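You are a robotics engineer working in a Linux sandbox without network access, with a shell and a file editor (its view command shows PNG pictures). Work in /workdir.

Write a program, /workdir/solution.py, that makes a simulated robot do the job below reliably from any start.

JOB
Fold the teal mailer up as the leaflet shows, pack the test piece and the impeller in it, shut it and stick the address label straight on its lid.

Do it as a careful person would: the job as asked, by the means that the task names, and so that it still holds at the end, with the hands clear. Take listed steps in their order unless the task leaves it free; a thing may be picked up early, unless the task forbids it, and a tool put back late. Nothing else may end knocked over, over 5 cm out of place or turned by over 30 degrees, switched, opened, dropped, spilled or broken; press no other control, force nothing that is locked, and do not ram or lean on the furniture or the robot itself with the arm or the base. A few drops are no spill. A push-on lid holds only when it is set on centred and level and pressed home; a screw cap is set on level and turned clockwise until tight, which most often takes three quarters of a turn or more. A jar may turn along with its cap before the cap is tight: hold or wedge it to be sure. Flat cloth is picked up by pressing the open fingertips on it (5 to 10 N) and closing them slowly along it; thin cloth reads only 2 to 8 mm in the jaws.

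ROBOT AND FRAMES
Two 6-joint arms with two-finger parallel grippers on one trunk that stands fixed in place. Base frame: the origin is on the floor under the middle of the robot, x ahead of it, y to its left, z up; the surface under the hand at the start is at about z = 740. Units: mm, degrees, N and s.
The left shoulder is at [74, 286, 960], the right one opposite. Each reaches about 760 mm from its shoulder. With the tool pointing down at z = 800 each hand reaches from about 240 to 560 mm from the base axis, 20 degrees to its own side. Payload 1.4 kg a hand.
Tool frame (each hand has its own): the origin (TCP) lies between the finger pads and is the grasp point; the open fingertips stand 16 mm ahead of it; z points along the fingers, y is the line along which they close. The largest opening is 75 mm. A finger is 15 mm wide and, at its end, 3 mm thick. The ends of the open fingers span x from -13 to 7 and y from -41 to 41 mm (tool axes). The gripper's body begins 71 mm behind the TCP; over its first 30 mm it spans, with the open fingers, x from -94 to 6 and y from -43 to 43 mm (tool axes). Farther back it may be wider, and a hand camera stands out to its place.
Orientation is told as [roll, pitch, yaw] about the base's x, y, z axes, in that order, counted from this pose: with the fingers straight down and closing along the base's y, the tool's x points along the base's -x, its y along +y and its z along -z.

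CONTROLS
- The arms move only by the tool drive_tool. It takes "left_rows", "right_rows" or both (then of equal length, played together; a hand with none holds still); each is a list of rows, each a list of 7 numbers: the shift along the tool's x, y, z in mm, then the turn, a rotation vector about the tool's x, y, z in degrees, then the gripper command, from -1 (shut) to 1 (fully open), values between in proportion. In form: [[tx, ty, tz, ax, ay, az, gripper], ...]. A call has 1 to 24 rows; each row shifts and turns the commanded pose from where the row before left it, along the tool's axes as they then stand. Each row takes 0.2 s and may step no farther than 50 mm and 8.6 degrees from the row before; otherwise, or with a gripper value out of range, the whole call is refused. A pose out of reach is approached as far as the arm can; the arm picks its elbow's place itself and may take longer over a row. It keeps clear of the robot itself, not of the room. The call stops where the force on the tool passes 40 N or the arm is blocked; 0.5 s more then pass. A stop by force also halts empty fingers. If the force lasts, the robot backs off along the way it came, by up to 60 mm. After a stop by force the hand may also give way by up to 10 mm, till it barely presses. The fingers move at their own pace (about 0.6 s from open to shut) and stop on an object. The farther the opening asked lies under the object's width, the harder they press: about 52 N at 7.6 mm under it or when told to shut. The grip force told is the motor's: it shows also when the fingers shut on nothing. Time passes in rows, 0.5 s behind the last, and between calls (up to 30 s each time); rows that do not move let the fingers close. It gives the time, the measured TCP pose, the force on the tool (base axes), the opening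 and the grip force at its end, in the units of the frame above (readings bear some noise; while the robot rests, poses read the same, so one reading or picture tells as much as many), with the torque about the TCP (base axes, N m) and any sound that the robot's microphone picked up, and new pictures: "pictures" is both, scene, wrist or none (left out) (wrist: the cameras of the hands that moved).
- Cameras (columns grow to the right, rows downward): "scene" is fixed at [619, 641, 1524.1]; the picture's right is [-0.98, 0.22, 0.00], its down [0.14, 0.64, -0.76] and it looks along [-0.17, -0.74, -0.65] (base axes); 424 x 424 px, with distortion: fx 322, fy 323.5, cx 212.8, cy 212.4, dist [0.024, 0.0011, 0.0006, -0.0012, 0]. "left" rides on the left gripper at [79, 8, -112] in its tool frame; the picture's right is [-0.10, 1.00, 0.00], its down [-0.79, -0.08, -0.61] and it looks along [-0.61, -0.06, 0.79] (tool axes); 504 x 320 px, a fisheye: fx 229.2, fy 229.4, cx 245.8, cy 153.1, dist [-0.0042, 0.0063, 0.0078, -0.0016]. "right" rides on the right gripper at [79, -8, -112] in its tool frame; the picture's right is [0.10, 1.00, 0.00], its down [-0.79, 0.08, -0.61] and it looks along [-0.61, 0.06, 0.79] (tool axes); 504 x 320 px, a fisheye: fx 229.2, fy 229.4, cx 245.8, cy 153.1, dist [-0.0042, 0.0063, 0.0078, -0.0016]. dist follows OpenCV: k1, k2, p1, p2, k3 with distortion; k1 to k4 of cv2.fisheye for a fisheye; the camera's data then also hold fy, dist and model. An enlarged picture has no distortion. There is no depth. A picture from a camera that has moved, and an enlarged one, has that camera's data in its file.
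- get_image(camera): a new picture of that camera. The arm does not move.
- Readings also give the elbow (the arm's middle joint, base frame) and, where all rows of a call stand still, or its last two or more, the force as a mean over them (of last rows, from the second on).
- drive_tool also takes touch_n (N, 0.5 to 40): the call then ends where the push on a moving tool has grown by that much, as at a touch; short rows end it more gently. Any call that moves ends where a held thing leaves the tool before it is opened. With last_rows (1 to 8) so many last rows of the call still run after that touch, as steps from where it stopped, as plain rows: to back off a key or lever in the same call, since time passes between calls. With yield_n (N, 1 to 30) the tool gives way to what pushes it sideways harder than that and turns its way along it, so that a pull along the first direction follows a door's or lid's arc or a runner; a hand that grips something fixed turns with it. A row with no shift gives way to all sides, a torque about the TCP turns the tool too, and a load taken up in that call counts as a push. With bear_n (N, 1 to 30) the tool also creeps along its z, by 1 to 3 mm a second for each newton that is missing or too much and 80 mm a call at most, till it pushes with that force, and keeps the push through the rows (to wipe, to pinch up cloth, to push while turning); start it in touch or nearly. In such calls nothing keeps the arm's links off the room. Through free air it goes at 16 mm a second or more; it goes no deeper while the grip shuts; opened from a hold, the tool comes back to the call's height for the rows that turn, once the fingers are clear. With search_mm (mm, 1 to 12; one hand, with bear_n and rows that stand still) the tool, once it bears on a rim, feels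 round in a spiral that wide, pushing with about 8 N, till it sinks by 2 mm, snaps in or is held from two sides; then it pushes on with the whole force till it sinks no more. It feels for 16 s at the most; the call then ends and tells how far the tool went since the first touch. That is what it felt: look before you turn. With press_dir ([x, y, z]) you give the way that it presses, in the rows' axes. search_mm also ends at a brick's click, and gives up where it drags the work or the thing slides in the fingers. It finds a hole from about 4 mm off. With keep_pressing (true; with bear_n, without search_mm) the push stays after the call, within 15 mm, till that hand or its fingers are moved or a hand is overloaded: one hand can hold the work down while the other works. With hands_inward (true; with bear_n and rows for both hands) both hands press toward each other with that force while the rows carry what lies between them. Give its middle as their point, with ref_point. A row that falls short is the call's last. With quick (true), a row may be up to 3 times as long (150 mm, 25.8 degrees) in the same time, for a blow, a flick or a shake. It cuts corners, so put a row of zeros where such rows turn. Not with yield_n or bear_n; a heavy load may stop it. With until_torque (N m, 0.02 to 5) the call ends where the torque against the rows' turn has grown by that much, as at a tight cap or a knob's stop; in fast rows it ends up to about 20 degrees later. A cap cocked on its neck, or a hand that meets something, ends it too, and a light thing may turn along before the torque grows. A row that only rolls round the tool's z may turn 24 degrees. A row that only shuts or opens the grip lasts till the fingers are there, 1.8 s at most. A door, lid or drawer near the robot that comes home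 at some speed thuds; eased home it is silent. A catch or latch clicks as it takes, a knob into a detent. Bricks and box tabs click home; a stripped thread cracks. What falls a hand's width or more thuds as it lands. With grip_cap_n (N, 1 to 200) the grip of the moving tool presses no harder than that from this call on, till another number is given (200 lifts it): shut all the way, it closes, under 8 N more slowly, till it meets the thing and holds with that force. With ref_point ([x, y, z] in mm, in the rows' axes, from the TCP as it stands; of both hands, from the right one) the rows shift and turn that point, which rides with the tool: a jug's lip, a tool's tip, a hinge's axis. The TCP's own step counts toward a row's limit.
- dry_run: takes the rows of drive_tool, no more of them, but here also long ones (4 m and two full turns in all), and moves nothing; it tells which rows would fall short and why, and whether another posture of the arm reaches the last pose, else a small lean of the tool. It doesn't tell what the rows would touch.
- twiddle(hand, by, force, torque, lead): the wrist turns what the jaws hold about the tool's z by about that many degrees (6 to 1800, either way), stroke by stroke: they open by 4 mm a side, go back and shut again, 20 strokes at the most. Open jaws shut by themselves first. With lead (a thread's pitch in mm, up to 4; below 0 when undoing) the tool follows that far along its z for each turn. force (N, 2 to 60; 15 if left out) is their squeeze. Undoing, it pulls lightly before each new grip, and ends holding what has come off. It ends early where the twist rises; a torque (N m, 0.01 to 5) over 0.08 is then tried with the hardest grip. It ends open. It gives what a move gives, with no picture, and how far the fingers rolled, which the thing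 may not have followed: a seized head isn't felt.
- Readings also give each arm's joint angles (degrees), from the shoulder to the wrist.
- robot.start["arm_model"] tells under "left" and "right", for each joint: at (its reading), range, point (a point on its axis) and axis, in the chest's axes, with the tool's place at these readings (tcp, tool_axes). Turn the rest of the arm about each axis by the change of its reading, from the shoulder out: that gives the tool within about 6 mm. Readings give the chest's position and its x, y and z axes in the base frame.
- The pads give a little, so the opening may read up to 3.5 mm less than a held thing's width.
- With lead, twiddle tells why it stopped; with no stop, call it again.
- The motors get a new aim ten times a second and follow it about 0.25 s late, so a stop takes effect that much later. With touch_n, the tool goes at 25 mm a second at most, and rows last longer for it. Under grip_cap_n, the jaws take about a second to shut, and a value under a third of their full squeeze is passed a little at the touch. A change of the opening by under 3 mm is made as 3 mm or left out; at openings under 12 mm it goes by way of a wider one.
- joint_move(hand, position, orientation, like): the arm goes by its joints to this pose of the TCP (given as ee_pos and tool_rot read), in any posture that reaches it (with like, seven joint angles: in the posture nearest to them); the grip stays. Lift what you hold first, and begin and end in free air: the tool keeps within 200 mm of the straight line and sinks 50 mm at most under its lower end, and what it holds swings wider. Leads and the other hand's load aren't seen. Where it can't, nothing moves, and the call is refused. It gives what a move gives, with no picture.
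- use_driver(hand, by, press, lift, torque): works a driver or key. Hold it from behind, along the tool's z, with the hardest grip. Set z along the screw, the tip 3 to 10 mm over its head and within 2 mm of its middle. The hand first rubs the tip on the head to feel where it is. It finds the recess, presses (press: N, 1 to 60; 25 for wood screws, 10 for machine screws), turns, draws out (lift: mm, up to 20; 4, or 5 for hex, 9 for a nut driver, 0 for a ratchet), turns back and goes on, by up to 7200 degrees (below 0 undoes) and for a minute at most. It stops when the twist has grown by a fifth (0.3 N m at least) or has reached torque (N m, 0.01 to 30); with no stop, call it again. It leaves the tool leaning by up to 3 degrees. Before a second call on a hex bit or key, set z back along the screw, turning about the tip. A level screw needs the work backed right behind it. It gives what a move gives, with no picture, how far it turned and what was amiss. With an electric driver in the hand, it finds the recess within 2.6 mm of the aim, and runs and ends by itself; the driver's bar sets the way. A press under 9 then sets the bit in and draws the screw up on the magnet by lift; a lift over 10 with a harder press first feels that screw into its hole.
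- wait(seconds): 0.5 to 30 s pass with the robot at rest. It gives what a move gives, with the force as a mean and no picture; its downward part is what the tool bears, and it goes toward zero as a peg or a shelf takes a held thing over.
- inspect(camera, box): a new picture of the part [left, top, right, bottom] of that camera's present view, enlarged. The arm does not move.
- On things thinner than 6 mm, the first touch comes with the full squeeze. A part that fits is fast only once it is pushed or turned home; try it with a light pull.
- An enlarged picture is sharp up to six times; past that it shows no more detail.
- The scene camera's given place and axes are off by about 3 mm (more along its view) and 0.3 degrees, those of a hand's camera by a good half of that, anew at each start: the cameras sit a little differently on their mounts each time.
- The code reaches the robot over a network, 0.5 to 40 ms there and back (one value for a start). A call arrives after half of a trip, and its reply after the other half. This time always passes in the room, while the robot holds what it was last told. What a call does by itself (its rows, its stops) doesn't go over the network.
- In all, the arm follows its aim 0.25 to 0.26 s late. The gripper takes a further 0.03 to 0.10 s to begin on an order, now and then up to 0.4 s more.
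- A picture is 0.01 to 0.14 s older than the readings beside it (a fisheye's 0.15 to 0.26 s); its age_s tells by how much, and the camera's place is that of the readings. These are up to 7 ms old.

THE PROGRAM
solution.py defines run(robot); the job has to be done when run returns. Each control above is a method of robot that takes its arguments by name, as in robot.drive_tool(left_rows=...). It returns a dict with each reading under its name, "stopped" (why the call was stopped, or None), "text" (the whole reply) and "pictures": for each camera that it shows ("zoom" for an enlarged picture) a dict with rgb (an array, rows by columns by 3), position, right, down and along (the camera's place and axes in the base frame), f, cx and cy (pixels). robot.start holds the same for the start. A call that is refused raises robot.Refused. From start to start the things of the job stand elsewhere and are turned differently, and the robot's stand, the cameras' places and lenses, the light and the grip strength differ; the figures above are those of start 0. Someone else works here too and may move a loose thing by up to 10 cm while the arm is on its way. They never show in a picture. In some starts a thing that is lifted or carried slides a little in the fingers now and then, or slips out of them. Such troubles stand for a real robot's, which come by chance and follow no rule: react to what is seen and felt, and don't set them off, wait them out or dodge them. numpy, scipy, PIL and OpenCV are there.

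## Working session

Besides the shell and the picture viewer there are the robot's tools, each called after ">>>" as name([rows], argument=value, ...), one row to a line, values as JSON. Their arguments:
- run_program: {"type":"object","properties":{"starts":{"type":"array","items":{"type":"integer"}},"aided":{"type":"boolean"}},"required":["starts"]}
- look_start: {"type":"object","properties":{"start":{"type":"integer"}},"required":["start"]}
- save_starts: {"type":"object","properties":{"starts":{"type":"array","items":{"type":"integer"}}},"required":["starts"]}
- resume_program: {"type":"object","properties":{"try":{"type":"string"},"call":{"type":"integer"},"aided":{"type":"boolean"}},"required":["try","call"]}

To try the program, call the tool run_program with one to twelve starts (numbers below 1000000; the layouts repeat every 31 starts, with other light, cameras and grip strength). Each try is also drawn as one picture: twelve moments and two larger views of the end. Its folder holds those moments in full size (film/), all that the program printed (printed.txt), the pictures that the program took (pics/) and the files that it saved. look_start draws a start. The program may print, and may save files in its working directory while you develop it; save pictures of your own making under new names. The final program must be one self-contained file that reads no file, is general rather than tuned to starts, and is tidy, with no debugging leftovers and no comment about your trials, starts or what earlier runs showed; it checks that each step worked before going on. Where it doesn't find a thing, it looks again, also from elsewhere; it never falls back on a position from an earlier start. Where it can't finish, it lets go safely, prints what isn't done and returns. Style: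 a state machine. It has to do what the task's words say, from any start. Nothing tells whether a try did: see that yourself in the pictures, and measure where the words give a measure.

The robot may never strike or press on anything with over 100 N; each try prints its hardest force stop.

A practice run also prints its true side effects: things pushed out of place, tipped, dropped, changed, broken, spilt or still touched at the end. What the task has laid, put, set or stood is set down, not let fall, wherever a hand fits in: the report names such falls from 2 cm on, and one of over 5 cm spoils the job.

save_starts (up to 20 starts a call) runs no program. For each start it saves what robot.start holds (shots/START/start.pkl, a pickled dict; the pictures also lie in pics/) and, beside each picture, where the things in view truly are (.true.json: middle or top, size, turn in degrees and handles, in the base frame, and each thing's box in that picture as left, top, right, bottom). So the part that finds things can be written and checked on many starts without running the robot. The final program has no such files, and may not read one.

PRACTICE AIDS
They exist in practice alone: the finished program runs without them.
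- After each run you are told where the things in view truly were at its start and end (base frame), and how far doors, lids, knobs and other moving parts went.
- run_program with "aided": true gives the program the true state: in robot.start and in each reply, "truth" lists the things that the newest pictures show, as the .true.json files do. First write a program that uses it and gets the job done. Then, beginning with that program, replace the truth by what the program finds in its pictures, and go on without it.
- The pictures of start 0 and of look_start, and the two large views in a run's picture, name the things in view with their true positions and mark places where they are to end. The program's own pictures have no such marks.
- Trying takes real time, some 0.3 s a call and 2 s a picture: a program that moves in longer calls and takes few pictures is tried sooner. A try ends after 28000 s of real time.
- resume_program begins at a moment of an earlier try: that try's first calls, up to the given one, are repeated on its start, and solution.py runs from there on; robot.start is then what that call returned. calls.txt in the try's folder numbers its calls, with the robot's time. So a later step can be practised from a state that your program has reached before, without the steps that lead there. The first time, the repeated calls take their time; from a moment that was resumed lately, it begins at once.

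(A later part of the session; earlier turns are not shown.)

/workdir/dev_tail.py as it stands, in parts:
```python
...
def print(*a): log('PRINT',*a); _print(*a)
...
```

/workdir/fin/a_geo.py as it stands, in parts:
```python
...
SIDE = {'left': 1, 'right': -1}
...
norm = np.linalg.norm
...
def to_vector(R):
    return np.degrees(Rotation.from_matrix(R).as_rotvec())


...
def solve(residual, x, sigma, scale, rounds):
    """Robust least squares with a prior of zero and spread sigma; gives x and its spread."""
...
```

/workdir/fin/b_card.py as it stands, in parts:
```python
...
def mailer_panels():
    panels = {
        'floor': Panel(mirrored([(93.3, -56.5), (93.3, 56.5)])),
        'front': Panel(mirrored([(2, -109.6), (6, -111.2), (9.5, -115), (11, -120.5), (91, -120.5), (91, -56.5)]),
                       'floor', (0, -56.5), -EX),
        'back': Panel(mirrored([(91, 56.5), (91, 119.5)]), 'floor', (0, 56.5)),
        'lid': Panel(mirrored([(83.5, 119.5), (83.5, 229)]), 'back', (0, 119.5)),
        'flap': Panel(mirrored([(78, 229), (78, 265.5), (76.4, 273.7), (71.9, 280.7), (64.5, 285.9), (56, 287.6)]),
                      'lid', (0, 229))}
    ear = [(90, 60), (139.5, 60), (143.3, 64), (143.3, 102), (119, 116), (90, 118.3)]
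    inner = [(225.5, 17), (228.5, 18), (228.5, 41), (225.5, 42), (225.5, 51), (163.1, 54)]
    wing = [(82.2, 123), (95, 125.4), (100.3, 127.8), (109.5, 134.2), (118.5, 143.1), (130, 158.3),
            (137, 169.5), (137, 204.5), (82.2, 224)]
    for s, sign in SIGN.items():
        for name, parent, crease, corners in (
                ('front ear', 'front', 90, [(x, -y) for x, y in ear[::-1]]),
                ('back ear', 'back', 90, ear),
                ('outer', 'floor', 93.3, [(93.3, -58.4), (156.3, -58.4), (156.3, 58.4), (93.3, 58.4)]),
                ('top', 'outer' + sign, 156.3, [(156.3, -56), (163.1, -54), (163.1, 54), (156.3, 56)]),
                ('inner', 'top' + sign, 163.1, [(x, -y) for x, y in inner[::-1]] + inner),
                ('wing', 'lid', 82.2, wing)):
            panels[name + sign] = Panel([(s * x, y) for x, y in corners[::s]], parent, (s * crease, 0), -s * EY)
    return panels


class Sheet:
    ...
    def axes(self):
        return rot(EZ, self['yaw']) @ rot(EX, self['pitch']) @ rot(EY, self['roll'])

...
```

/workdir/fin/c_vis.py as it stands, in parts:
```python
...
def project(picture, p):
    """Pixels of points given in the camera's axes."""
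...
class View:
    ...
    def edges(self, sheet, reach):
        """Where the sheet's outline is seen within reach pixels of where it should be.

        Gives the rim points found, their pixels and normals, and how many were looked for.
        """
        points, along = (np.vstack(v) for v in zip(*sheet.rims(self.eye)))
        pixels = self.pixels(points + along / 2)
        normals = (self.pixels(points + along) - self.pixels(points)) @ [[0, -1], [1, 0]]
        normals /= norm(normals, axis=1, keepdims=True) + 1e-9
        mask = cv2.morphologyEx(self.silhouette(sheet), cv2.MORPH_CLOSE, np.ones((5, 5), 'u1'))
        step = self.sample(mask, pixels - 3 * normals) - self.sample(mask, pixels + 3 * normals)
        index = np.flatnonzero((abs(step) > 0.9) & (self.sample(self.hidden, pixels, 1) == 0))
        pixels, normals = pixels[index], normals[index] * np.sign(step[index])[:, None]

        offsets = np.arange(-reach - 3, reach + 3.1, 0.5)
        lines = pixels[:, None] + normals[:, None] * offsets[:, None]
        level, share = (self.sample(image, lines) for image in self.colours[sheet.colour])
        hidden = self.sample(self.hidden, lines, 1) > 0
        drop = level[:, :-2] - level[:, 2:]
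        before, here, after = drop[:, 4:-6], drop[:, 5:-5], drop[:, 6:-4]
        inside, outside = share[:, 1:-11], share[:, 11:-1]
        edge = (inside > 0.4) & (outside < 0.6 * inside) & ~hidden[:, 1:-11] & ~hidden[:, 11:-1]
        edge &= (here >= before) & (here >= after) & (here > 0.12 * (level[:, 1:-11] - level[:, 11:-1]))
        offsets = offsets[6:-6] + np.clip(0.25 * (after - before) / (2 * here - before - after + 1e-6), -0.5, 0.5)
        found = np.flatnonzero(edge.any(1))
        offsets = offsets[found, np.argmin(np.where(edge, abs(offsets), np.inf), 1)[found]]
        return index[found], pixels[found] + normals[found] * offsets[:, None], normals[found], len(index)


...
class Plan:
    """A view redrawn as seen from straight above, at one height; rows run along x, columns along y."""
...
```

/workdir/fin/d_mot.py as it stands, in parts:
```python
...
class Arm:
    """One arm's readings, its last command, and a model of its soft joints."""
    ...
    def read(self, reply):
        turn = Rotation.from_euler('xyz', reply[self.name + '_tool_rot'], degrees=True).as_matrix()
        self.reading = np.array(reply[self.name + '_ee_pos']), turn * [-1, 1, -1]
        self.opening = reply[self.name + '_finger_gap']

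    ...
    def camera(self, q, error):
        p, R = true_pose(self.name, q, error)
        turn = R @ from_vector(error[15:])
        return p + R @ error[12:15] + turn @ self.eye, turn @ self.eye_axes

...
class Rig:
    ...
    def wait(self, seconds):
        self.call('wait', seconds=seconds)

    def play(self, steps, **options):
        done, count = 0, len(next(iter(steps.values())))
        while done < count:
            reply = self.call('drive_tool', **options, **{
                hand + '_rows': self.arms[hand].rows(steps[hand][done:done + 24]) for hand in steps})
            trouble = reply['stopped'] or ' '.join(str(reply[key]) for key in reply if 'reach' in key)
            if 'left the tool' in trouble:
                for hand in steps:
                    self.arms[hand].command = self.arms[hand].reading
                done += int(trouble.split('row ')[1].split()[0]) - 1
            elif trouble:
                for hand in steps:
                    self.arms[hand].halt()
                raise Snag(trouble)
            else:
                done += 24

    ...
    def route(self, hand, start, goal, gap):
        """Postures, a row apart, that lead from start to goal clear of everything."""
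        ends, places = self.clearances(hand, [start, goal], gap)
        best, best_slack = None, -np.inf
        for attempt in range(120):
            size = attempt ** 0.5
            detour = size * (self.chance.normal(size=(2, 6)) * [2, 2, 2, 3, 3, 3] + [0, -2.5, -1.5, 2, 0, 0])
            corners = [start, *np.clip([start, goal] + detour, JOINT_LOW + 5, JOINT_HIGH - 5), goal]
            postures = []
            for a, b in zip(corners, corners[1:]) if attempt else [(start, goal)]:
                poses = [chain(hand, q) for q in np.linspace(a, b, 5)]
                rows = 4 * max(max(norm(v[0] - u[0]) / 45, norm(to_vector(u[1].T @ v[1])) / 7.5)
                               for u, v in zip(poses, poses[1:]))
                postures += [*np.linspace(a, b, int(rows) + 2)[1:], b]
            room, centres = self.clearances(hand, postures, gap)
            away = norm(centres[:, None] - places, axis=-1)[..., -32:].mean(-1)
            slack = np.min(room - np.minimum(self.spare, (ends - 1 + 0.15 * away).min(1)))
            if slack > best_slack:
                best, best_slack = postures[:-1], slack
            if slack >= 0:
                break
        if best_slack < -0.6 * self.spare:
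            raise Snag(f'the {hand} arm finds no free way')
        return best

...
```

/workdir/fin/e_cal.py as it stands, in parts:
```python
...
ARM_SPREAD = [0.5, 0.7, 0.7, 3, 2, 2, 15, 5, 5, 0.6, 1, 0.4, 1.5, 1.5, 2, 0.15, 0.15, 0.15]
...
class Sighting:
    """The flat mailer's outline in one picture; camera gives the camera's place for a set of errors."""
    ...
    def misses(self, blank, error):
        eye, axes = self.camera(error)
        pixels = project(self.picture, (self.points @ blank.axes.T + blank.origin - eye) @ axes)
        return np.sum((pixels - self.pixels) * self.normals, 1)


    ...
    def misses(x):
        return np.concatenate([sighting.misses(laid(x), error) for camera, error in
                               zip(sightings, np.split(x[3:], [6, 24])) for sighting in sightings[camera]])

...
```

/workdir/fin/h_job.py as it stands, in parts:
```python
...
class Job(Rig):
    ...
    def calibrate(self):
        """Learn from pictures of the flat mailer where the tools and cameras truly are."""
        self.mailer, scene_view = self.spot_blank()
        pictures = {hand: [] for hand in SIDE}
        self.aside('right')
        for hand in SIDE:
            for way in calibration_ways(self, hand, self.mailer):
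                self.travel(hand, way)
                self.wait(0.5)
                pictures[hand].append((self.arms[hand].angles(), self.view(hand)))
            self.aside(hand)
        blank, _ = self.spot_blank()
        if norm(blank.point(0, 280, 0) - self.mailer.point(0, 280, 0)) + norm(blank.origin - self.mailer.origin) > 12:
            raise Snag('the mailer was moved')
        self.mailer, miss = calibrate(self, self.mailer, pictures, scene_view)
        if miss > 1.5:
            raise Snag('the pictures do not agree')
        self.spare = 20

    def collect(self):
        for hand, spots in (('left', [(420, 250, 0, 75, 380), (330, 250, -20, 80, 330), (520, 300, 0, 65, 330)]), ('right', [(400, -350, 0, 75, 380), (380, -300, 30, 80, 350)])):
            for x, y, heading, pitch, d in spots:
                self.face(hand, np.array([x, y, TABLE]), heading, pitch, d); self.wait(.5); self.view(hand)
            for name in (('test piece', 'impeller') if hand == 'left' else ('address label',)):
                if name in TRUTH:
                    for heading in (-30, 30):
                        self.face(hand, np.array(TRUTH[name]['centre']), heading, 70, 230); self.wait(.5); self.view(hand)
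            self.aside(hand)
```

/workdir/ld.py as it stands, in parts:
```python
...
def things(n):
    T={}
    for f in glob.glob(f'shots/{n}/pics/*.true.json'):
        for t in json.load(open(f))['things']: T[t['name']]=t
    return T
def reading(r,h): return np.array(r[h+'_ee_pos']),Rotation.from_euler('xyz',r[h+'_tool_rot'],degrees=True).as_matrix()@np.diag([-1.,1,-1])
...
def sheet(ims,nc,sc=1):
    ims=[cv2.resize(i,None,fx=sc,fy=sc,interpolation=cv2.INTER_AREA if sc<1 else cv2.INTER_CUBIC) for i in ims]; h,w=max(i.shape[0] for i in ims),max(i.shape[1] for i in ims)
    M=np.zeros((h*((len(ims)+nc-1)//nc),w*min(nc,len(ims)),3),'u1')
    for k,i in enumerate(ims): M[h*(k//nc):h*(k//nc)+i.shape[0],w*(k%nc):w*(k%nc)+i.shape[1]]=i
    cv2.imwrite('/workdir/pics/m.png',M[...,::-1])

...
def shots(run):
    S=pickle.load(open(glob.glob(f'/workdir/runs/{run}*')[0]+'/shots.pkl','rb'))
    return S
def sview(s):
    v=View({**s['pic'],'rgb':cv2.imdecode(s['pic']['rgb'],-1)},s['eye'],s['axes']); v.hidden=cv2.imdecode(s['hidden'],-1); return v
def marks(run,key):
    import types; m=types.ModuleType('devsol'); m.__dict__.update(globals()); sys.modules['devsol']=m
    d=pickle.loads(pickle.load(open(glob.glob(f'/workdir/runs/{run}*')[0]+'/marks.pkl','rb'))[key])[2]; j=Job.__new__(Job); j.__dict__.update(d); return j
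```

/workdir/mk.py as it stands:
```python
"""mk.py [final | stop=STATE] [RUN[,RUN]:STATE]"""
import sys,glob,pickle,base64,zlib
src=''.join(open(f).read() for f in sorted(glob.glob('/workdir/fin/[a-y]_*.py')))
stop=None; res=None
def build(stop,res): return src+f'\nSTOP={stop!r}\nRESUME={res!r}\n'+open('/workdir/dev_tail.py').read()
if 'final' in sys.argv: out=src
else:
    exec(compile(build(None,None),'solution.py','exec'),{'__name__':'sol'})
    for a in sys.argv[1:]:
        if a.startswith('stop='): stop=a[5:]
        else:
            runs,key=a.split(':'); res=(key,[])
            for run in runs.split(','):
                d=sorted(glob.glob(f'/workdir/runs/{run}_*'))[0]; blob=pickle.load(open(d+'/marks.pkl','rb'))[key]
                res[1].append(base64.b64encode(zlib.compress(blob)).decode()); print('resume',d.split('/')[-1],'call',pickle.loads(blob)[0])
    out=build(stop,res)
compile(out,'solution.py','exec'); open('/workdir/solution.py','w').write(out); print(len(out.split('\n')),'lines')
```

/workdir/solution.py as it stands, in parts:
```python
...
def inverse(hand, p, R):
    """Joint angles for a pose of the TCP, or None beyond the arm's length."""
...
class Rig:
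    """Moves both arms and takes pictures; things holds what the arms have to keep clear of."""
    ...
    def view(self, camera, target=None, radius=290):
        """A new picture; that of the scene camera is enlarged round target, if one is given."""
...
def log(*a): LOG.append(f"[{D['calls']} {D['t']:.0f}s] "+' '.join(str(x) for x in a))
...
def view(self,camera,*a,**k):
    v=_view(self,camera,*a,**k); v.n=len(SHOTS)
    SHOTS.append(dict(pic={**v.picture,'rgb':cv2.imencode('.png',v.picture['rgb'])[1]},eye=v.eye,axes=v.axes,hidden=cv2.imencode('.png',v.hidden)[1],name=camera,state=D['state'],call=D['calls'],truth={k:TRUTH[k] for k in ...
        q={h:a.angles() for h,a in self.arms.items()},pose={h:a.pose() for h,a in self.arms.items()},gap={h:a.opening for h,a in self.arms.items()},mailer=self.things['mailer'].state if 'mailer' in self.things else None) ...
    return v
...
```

View /workdir/runs/060_start3/film.png

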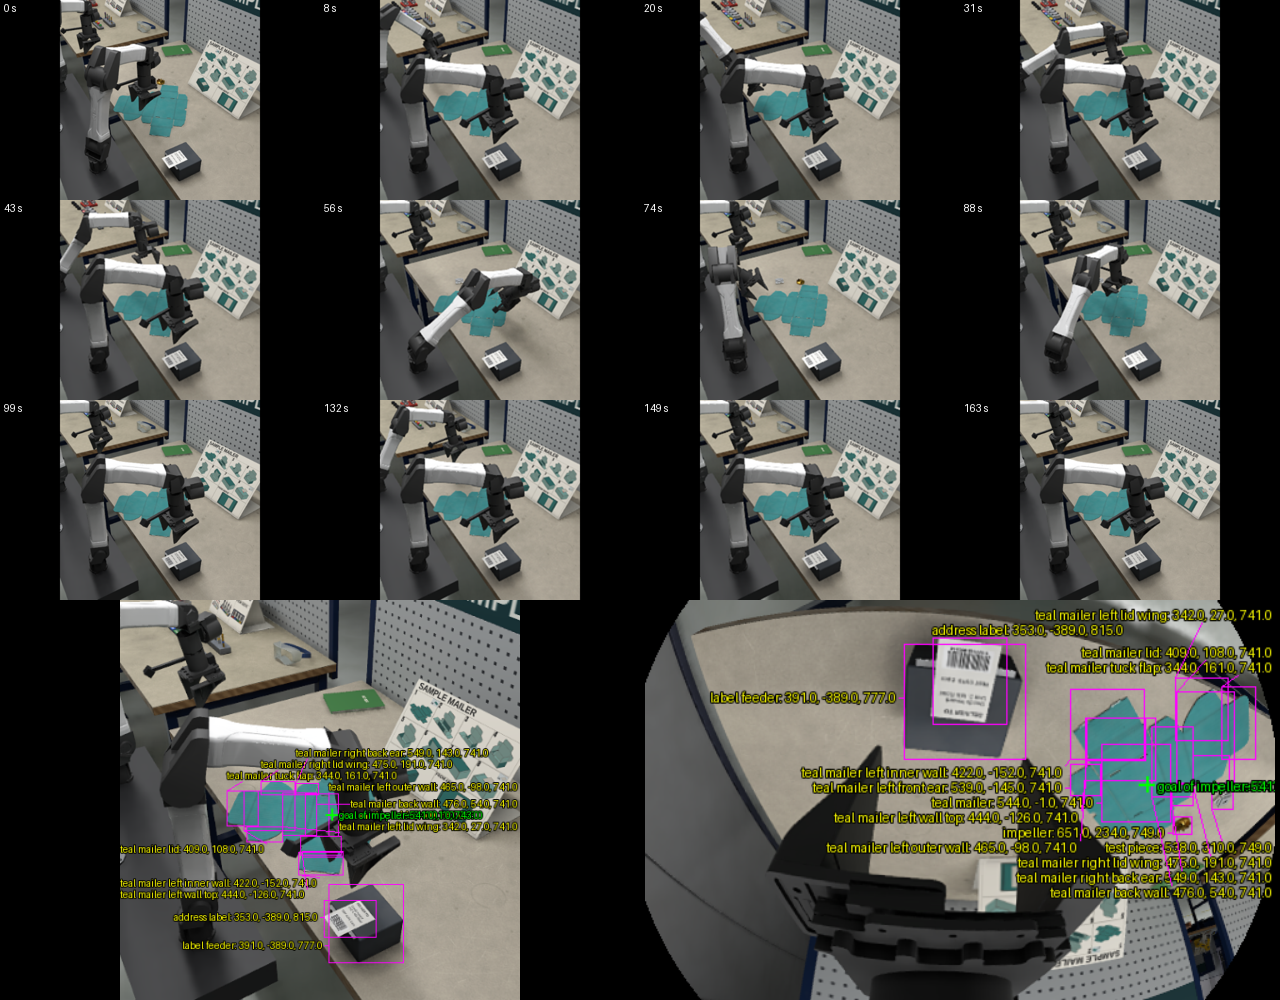

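```bash
cd /workdir && python3 mk.py 060_start3:collect 2>&1 | tail -1; sed -i "s#f'/workdir/runs/{run}_\*'#f'/workdir/runs/{run}*'#" mk.py; python3 mk.py 060_start3:collect && cat >> solution.py <<'E'
_c2=Rig.call
def c2(self,name,**k):
    r=_c2(self,name,**k); a=self.arms['left']
    if 'left_ee_pos' in r and 97<=D['calls']<=106: log(name,len(k.get('left_rows',[])),'q',np.array(r['left_joint angles']),'cmd',inverse('left',*a.command),'want',a.angles_wanted,r['left_contact_force'],r['left_ee_pos'],a.command[0],[ (k,v) for k,v in r.items() if not k.startswith(('left_','right_','chest','truth','text','pic','time'))])
    if D['calls']==105:
        for i in range(3): r=_c2(self,'wait',seconds=1); log(r['left_joint angles']); self.view('left')
        raise KeyboardInterrupt
    return r
Rig.call=c2
E
```

```text
IndexError: list index out of range
resume 060_start3 call 85
1035 lines
```

>>> resume_program(try="060_start3", call=85, aided=true)

```text
start 3: the program ran to its end; ended at 127 s after 26 calls; force stops 0; side effects: none; picture: runs/061_start3/film.png
truly, at the start (base frame, mm): teal mailer middle [544.0, -1.0, 741.0], turned 51.0 degrees; test piece middle [538.0, 310.0, 749.0], turned 69.0 degrees; teal mailer inside top [541.0, 1.0, 743.0], turned 51.0 degrees; impeller middle [651.0, 234.0, 749.0], turned 14.0 degrees; address label middle [353.0, -389.0, 815.0], turned -91.0 degrees; teal mailer left inner wall middle [422.0, -152.0, 741.0], turned to 0.0 degrees (shut 90.0, open 0.0); teal mailer left wall top middle [444.0, -126.0, 741.0], turned to 0.0 degrees (shut 90.0, open 0.0); teal mailer left back ear middle [404.0, -36.0, 741.0], turned to 0.0 degrees (shut 90.0, open 0.0); teal mailer left outer wall middle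 [465.0, -98.0, 741.0], turned to -0.0 degrees (shut 90.0, open 0.0); teal mailer left lid wing middle [342.0, 27.0, 741.0], turned to 0.0 degrees (shut 90.0, open 0.0); teal mailer left front ear middle [539.0, -145.0, 741.0], turned to -0.0 degrees (shut 90.0, open 0.0); label feeder middle [391.0, -389.0, 777.0], turned -91.0 degrees; teal mailer back wall middle [476.0, 54.0, 741.0], turned to -0.0 degrees (shut 90.0, open 0.0); teal mailer lid middle [409.0, 108.0, 741.0], turned to -0.0 degrees (shut 90.0, open 0.0); teal mailer tuck flap middle [344.0, 161.0, 741.0], turned to -0.0 degrees (shut 90.0, open 0.0); teal mailer front wall middle [612.0, -57.0, 741.0], turned to 0.0 degrees (shut 90.0, open 0.0)
truly, at the end (base frame, mm): teal mailer middle [544.0, -1.0, 741.0], turned 51.0 degrees; test piece middle [538.0, 310.0, 749.0], turned 69.0 degrees; teal mailer inside top [541.0, 1.0, 743.0], turned 51.0 degrees; impeller middle [651.0, 234.0, 749.0], turned 14.0 degrees; address label middle [353.0, -389.0, 815.0], turned -91.0 degrees; teal mailer right inner wall middle [666.0, 150.0, 741.0], turned to 0.0 degrees (shut 90.0, open 0.0); teal mailer right wall top middle [645.0, 123.0, 741.0], turned to 0.0 degrees (shut 90.0, open 0.0); teal mailer right back ear middle [549.0, 143.0, 741.0], turned to 0.0 degrees (shut 90.0, open 0.0); teal mailer right outer wall middle [623.0, 96.0, 741.0], turned to -0.0 degrees (shut 90.0, open 0.0); teal mailer right lid wing middle [475.0, 191.0, 741.0], turned to 0.0 degrees (shut 90.0, open 0.0); label feeder middle [391.0, -389.0, 777.0], turned -91.0 degrees; teal mailer right front ear middle [684.0, 33.0, 741.0], turned to -0.0 degrees (shut 90.0, open 0.0); teal mailer back wall middle [476.0, 54.0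, 741.0], turned to -0.0 degrees (shut 90.0, open 0.0); teal mailer lid middle [409.0, 108.0, 741.0], turned to -0.0 degrees (shut 90.0, open 0.0); teal mailer tuck flap middle [344.0, 161.0, 741.0], turned to -0.0 degrees (shut 90.0, open 0.0); teal mailer front wall middle [612.0, -57.0, 741.0], turned to 0.0 degrees (shut 90.0, open 0.0)
truly, parts that move: teal mailer left inner wall turns from 90 (shut) to 0 (open) degrees: 0 at the start, 0 to 0 on the way, 0 at the end; teal mailer left wall top turns from 90 (shut) to 0 (open) degrees: 0 at the start, 0 to 0 on the way, 0 at the end; teal mailer left back ear turns from 90 (shut) to 0 (open) degrees: 0 at the start, 0 to 0 on the way, 0 at the end; teal mailer left outer wall turns from 90 (shut) to 0 (open) degrees: -0 at the start, -0 to -0 on the way, -0 at the end; teal mailer left lid wing turns from 90 (shut) to 0 (open) degrees: 0 at the start, 0 to 0 on the way, 0 at the end; teal mailer left front ear turns from 90 (shut) to 0 (open) degrees: -0 at the start, -0 to -0 on the way, -0 at the end; teal mailer back wall turns from 90 (shut) to 0 (open) degrees: -0 at the start, -0 to -0 on the way, -0 at the end; teal mailer lid turns from 90 (shut) to 0 (open) degrees: -0 at the start, -0 to -0 on the way, -0 at the end
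```

```bash
cd /workdir && cat runs/061_start3/log.txt | cut -c1-420
```

```text
[85 101s] == collect
[98 115s] drive_tool 9 q [-1.7 60.1  0.  41.3 71.7 92.8 26.6] cmd [-2.  61.  40.5 72.2 93.2 27.1] want [-1.6 60.1 41.1 71.6 92.5 26.7] [-17.7, -0.6, -2.9] [550.9, 302.6, 857.7] [550.5 306.3 854.2] [('stopped', None), ("left joints allow a turn about the tool's z of", [150.0, -90.0])]
[99 116s] wait 0 q [-1.7 60.1  0.  41.2 71.6 92.8 26.6] cmd [-2.  61.  40.5 72.2 93.2 27.1] want [-1.6 60.1 41.1 71.6 92.5 26.7] [-9.1, -0.6, 0.1] [551.6, 302.8, 858.2] [550.5 306.3 854.2] [('stopped', None)]
[101 118s] drive_tool 8 q [-12.1  76.4   0.   26.4  61.5  57.1  64.9] cmd [-12.4  77.6  25.3  62.1  56.5  65.4] want [-12.   76.7  25.8  62.7  57.1  65. ] [-13.8, -3.6, -0.1] [636.1, 297.3, 836.3] [635.6 297.9 831.8] [('stopped', None), ("left joints allow a turn about the tool's z of", [0.0, -50.0])]
[102 119s] wait 0 q [-12.2  76.4   0.   26.3  61.5  57.1  64.9] cmd [-12.4  77.6  25.3  62.1  56.5  65.4] want [-12.   76.7  25.8  62.7  57.1  65. ] [-10.4, -3.6, 0.7] [636.1, 297.4, 836.4] [635.6 297.9 831.8] [('stopped', None)]
[104 121s] drive_tool 4 q [-0.7 57.1  0.  52.8 49.9 84.8 73.6] cmd [-0.4 55.6 53.4 47.9 85.3 74. ] want [-0.8 56.5 52.8 48.5 84.7 73.6] [17.3, 1.6, -1.3] [622.7, 249.2, 850.5] [631.  248.2 863.9] [('stopped', None), ("left joints allow a turn about the tool's z of", [110.0, -40.0])]
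[105 122s] wait 0 q [-0.7 56.9  0.  52.5 49.2 84.8 73.6] cmd [-0.4 55.6 53.4 47.9 85.3 74. ] want [-0.8 56.5 52.8 48.5 84.7 73.6] [14.2, -0.1, 1.0] [627.2, 249.4, 855.6] [631.  248.2 863.9] [('stopped', None)]
[106 124s] [-0.7, 56.9, 0.0, 53.0, 49.2, 84.8, 73.6]
[108 125s] [-0.6, 56.8, 0.0, 53.0, 49.2, 84.8, 73.6]
[110 127s] [-0.6, 56.8, 0.0, 53.1, 49.2, 84.8, 73.6]
[111 127s]    end cpu 3 box 544,-1,51 tilt 0 err -1.4,3.8,0.1 
```

```bash
cd /workdir && cat > /tmp/v10.py <<'E'
exec(open('/workdir/ld.py').read())
np.set_printoptions(precision=2)
j=marks('060_start3','collect')
for s in shots('061_start3')[-3:]:
    a=j.arms['left']; g=Sighting(sview(s),j.mailer,functools.partial(a.camera,s['q']['left'])); print('later',np.median(abs(g.misses(j.mailer,a.error))))
O=pickle.load(open('/tmp/sight.pkl','rb')); ALL=[]
for n,L in O.items():
    j=marks(f'060_start{n}','collect'); m=j.mailer
    for h in SIDE:
        a=j.arms[h]; G=[]
        for hh,q,st,pic,pts,px,nr,seen in L:
            if hh==h and st=='calibrate' and seen>.6: g=Sighting.__new__(Sighting); g.picture,g.points,g.pixels,g.normals,g.camera=pic,pts,px,nr,functools.partial(a.camera,q); G.append(g)
        f=lambda x:np.concatenate([g.misses(m,x[:18]) for g in G])+x[18]
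        x,sd=solve(f,np.r_[a.error,0],ARM_SPREAD+[2],1,5)
        print(n,h[0],len(G),'mount',x[12:18],'sd',sd[12:15],'bias %.2f'%x[18],'med %.2f'%np.median(abs(f(x))),'worst pic %.2f'%max(np.median(abs(g.misses(m,x[:18])+x[18])) for g in G))
        for g in G:
            d=norm(g.points@m.axes.T+m.origin-g.camera(x[:18])[0],axis=1); ALL.append(np.c_[g.points,(g.misses(m,x[:18]))*d/229])
A=np.vstack(ALL); key=np.round(A[:,:2]).astype(int); im=np.full((900,1000,3),255,'u1')
for k in {tuple(k) for k in key}:
    r=A[(key==k).all(1),3]
    if len(r)>8:
        v=np.median(r); cv2.circle(im,(500+2*k[0],620-2*k[1]),int(2+abs(v)*4),(255,0,0) if v>0 else (0,0,255),-1)
sheet([im],1,.9); print('mean',np.median(A[:,3]))
E
python3 /tmp/v10.py
```

```text
later 1.2323315535182138
later 1.3933479379145965
later 1.3905538131874735
0 l 13 mount [-1.27 -0.72 -1.51  0.04 -0.3  -0.01] sd [0.29 0.34 0.62] bias -0.07 med 0.28 worst pic 0.45
0 r 13 mount [ 0.35  1.83 -3.48 -0.15 -0.32 -0.03] sd [0.32 0.35 0.55] bias -0.16 med 0.27 worst pic 0.72
3 l 13 mount [-0.79 -0.51 -1.57 -0.06 -0.28 -0.  ] sd [0.32 0.32 0.6 ] bias -0.08 med 0.25 worst pic 0.48
3 r 13 mount [ 0.33  0.19 -3.26 -0.05 -0.16 -0.  ] sd [0.27 0.32 0.54] bias -0.18 med 0.24 worst pic 0.47
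4 l 13 mount [-0.03 -0.38 -2.58 -0.07 -0.18 -0.01] sd [0.38 0.4  0.74] bias -0.25 med 0.23 worst pic 0.40
4 r 13 mount [ 1.13  1.69 -4.35 -0.2  -0.15 -0.02] sd [0.38 0.35 0.53] bias -0.36 med 0.25 worst pic 0.41
6 l 13 mount [ 1.45  0.73 -1.06 -0.09  0.02 -0.  ] sd [0.32 0.34 0.6 ] bias -0.30 med 0.26 worst pic 0.45
6 r 13 mount [ 0.78  2.66 -3.76 -0.17 -0.18 -0.01] sd [0.36 0.35 0.69] bias -0.31 med 0.24 worst pic 0.52
9 l 13 mount [ 0.22  0.16 -3.78 -0.17 -0.14  0.01] sd [0.29 0.32 0.55] bias -0.16 med 0.23 worst pic 0.34
9 r 13 mount [ 3.73  0.43 -5.   -0.25  0.11 -0.04] sd [0.33 0.4  0.62] bias -0.12 med 0.26 worst pic 0.42
11 l 13 mount [ 2.97 -0.15  0.93  0.01  0.14 -0.  ] sd [0.32 0.33 0.63] bias -0.26 med 0.23 worst pic 0.40
11 r 13 mount [-1.37  1.45 -1.69 -0.23 -0.29  0.02] sd [0.38 0.34 0.68] bias -0.15 med 0.29 worst pic 0.74
mean 0.3813064206540416
```

View /workdir/pics/m.png

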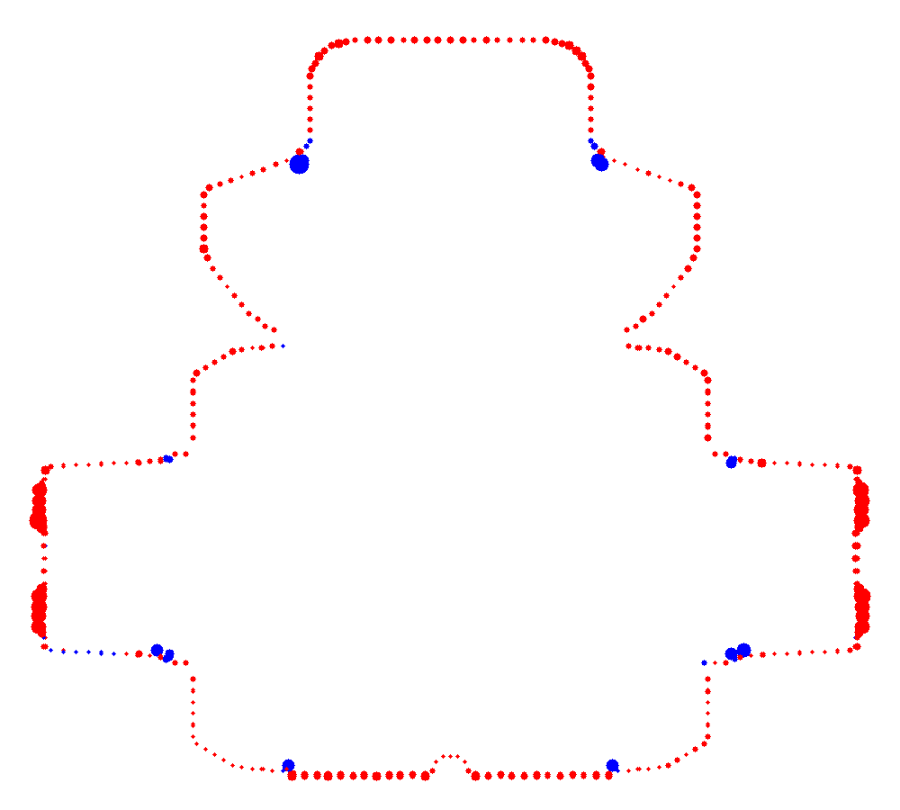

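```bash
cd /workdir && cat > /tmp/v11.py <<'E'
exec(open('/workdir/ld.py').read())
np.set_printoptions(precision=2)
def tips(pics,pic,guess):
    grey=np.percentile([p.max(2) for p in pics],80,axis=0).astype('f4'); out=[]
    for g in guess:
        off=np.arange(-12,12,.2); uu,vv=np.meshgrid(g[0]+off,g[1]+off); w=map_coordinates(grey,[vv,uu],order=1)
        dark=w<(np.percentile(w,2)+np.median(w[:30]))/2; top=np.argmax(dark.sum(1)>10); out.append([uu[top:top+25][dark[top:top+25]].mean(),vv[top,0]])
    return np.array(out)
X={h:[] for h in SIDE}
for n in range(31):
    r=pickle.load(open(f'shots/{n}/start.pkl','rb'))
    for h in SIDE:
        a=Arm(h,r); pic=r['pictures'][h]; g=a.opening/2+1.5; P=np.array([[7,g,16],[7,-g,16]]); f=lambda d:project(pic,(P+d-a.eye)@a.eye_axes)
        t=tips([pic['rgb']],pic,f(0)); x,_=solve(lambda d:(f(d)-t).ravel(),np.zeros(3),[9,9,9],.3,4); X[h].append(np.r_[x,(f(0)-t).ravel(),a.eye])
for h in SIDE: A=np.array(X[h]); print(h,'med',np.median(A,0),'\n   mad',1.48*np.median(abs(A-np.median(A,0)),0))
for n in (0,3,4,6,9,11):
    j=marks(f'060_start{n}','collect'); S=shots(f'060_start{n}')
    for h in SIDE:
        a=j.arms[h]; L=[s for s in S if s['name']==h]; pic=L[0]['pic']; g=L[0]['gap'][h]/2+1.5; P=np.array([[7,g,16],[7,-g,16]]); f=lambda d:project(pic,(P+d-a.eye)@a.eye_axes)
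        t=tips([cv2.imdecode(s['pic']['rgb'],-1) for s in L[:13]],pic,f(0)); x,_=solve(lambda d:(f(d)-t).ravel(),np.zeros(3),[9,9,9],.3,4); print(n,h[0],'cam shift by tips',-x,'single',-X[h][n][:3],'bundle',a.error[12:15],2*g-3)
E
python3 /tmp/v11.py
```

```text
left med [  -0.03   -0.44   -3.13   -0.7    -1.8     1.46   -2.6    78.95    7.75 -113.09] 
   mad [1.15 1.13 1.2  2.44 2.07 1.69 1.78 0.31 0.37 0.19]
right med [   0.12   -1.     -2.63    0.85   -1.4     2.69   -1.6    79.23   -8.   -112.64] 
   mad [1.18 1.49 1.18 1.82 1.78 2.61 2.07 0.59 0.63 0.18]
0 l cam shift by tips [-1.72 -1.16  2.83] single [-1.7  -1.14  3.18] bundle [-1.21 -0.72 -1.63] 75.0
0 r cam shift by tips [-0.08  1.93  2.26] single [-0.15  2.02  2.19] bundle [ 0.56  1.79 -3.91] 75.0
3 l cam shift by tips [-1.49 -0.93  2.66] single [-1.51 -0.95  2.94] bundle [-0.68 -0.49 -1.8 ] 75.0
3 r cam shift by tips [-0.06  0.15  1.42] single [-0.12  0.17  1.69] bundle [ 0.51  0.16 -3.7 ] 75.0
4 l cam shift by tips [-0.59 -0.9   3.01] single [-0.58 -0.9   3.13] bundle [ 0.21 -0.45 -3.44] 75.0
4 r cam shift by tips [1.   1.64 1.15] single [0.91 1.61 1.31] bundle [ 1.7   1.71 -5.3 ] 75.0
6 l cam shift by tips [0.54 0.07 3.17] single [ 0.13 -0.05  4.78] bundle [ 1.78  0.78 -1.94] 74.9
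6 r cam shift by tips [0.03 2.91 2.67] single [-0.85 -0.56  3.14] bundle [ 1.13  2.67 -4.63] 74.9
9 l cam shift by tips [-0.32 -0.37  0.38] single [-0.4  -0.33  0.7 ] bundle [ 0.42  0.14 -4.22] 75.0
9 r cam shift by tips [3.18 1.03 0.12] single [3.23 1.   0.27] bundle [ 3.83  0.44 -5.37] 75.0
11 l cam shift by tips [ 3.03 -0.7   5.21] single [ 2.65  0.49 -0.09] bundle [ 3.2  -0.15  0.14] 75.0
11 r cam shift by tips [-1.97  1.92  3.21] single [-1.99  1.91  3.5 ] bundle [-1.18  1.45 -2.16] 75.0
```

```bash
cd /workdir && python3 - <<'E'
s=open('fin/b_card.py').read()
s=s.replace("(228.5, 18), (228.5, 41)","(227, 18), (227, 41)").replace("(11, -120.5), (91, -120.5)","(11, -120.1), (91, -120.1)")
open('fin/b_card.py','w').write(s)
s=open('fin/c_vis.py').read()
s=s.replace("offsets = offsets[6:-6] + np.clip(0.25 * (after - before) / (2 * here - before - after + 1e-6), -0.5, 0.5)","offsets = offsets[6:-6] + 0.25 * (1 + np.clip((after - before) / (2 * here - before - after + 1e-6), -2, 2))")
open('fin/c_vis.py','w').write(s)
s=open('fin/d_mot.py').read()
s=s.replace("""                rows = 4 * max(max(norm(v[0] - u[0]) / 45, norm(to_vector(u[1].T @ v[1])) / 7.5)
                               for u, v in zip(poses, poses[1:]))
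                postures += [*np.linspace(a, b, int(rows) + 2)[1:], b]
""","""                rows = max(abs(b - a).max() / 8, *(4 * max(norm(v[0] - u[0]) / 45, norm(to_vector(u[1].T @ v[1])) / 7.5)
                                                   for u, v in zip(poses, poses[1:])))
                paces = np.convolve(np.ones(int(rows) + 1), np.ones(3))
                postures += list(a + np.outer(np.cumsum(paces) / paces.sum(), b - a))
""").replace("best, best_slack = postures[:-1], slack","best, best_slack = postures, slack")
s=s.replace('''    def play(self, steps''','''    def settle(self):
        """Wait till the arms have stopped swinging."""
        for _ in range(6):
            before = [arm.reading[0] for arm in self.arms.values()]
            self.wait(0.5)
            if max(norm(arm.reading[0] - p) for arm, p in zip(self.arms.values(), before)) < 1:
                break

    def play(self, steps''')
open('fin/d_mot.py','w').write(s)
s=open('fin/h_job.py').read().replace("self.wait(0.5)","self.settle()").replace("self.wait(.5)","self.settle()"); open('fin/h_job.py','w').write(s)
E
cat > /tmp/v12.py <<'E'
exec(open('/workdir/ld.py').read())
ims=[]
for n in (0,3,4,6,9,11):
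    T=things(n); S=[s for s in shots(f'060_start{n}') if s['state']=='collect']
    for i,name,z,w in ((3,'test piece',750,50),(4,'test piece',750,50),(5,'impeller',746,50),(0,'test piece',750,50),(9,'address label',815,110),(10,'address label',815,110)):
        c=T[name]['centre']; v=sview(S[i]); p=Plan(v,z,(c[0]-w,c[0]+w),(c[1]-w,c[1]+w),w/100); ims.append(np.clip(p.rgb,0,255).astype('u1'))
sheet(ims,6,1)
E
python3 /tmp/v12.py
```

```text
(no output)
```

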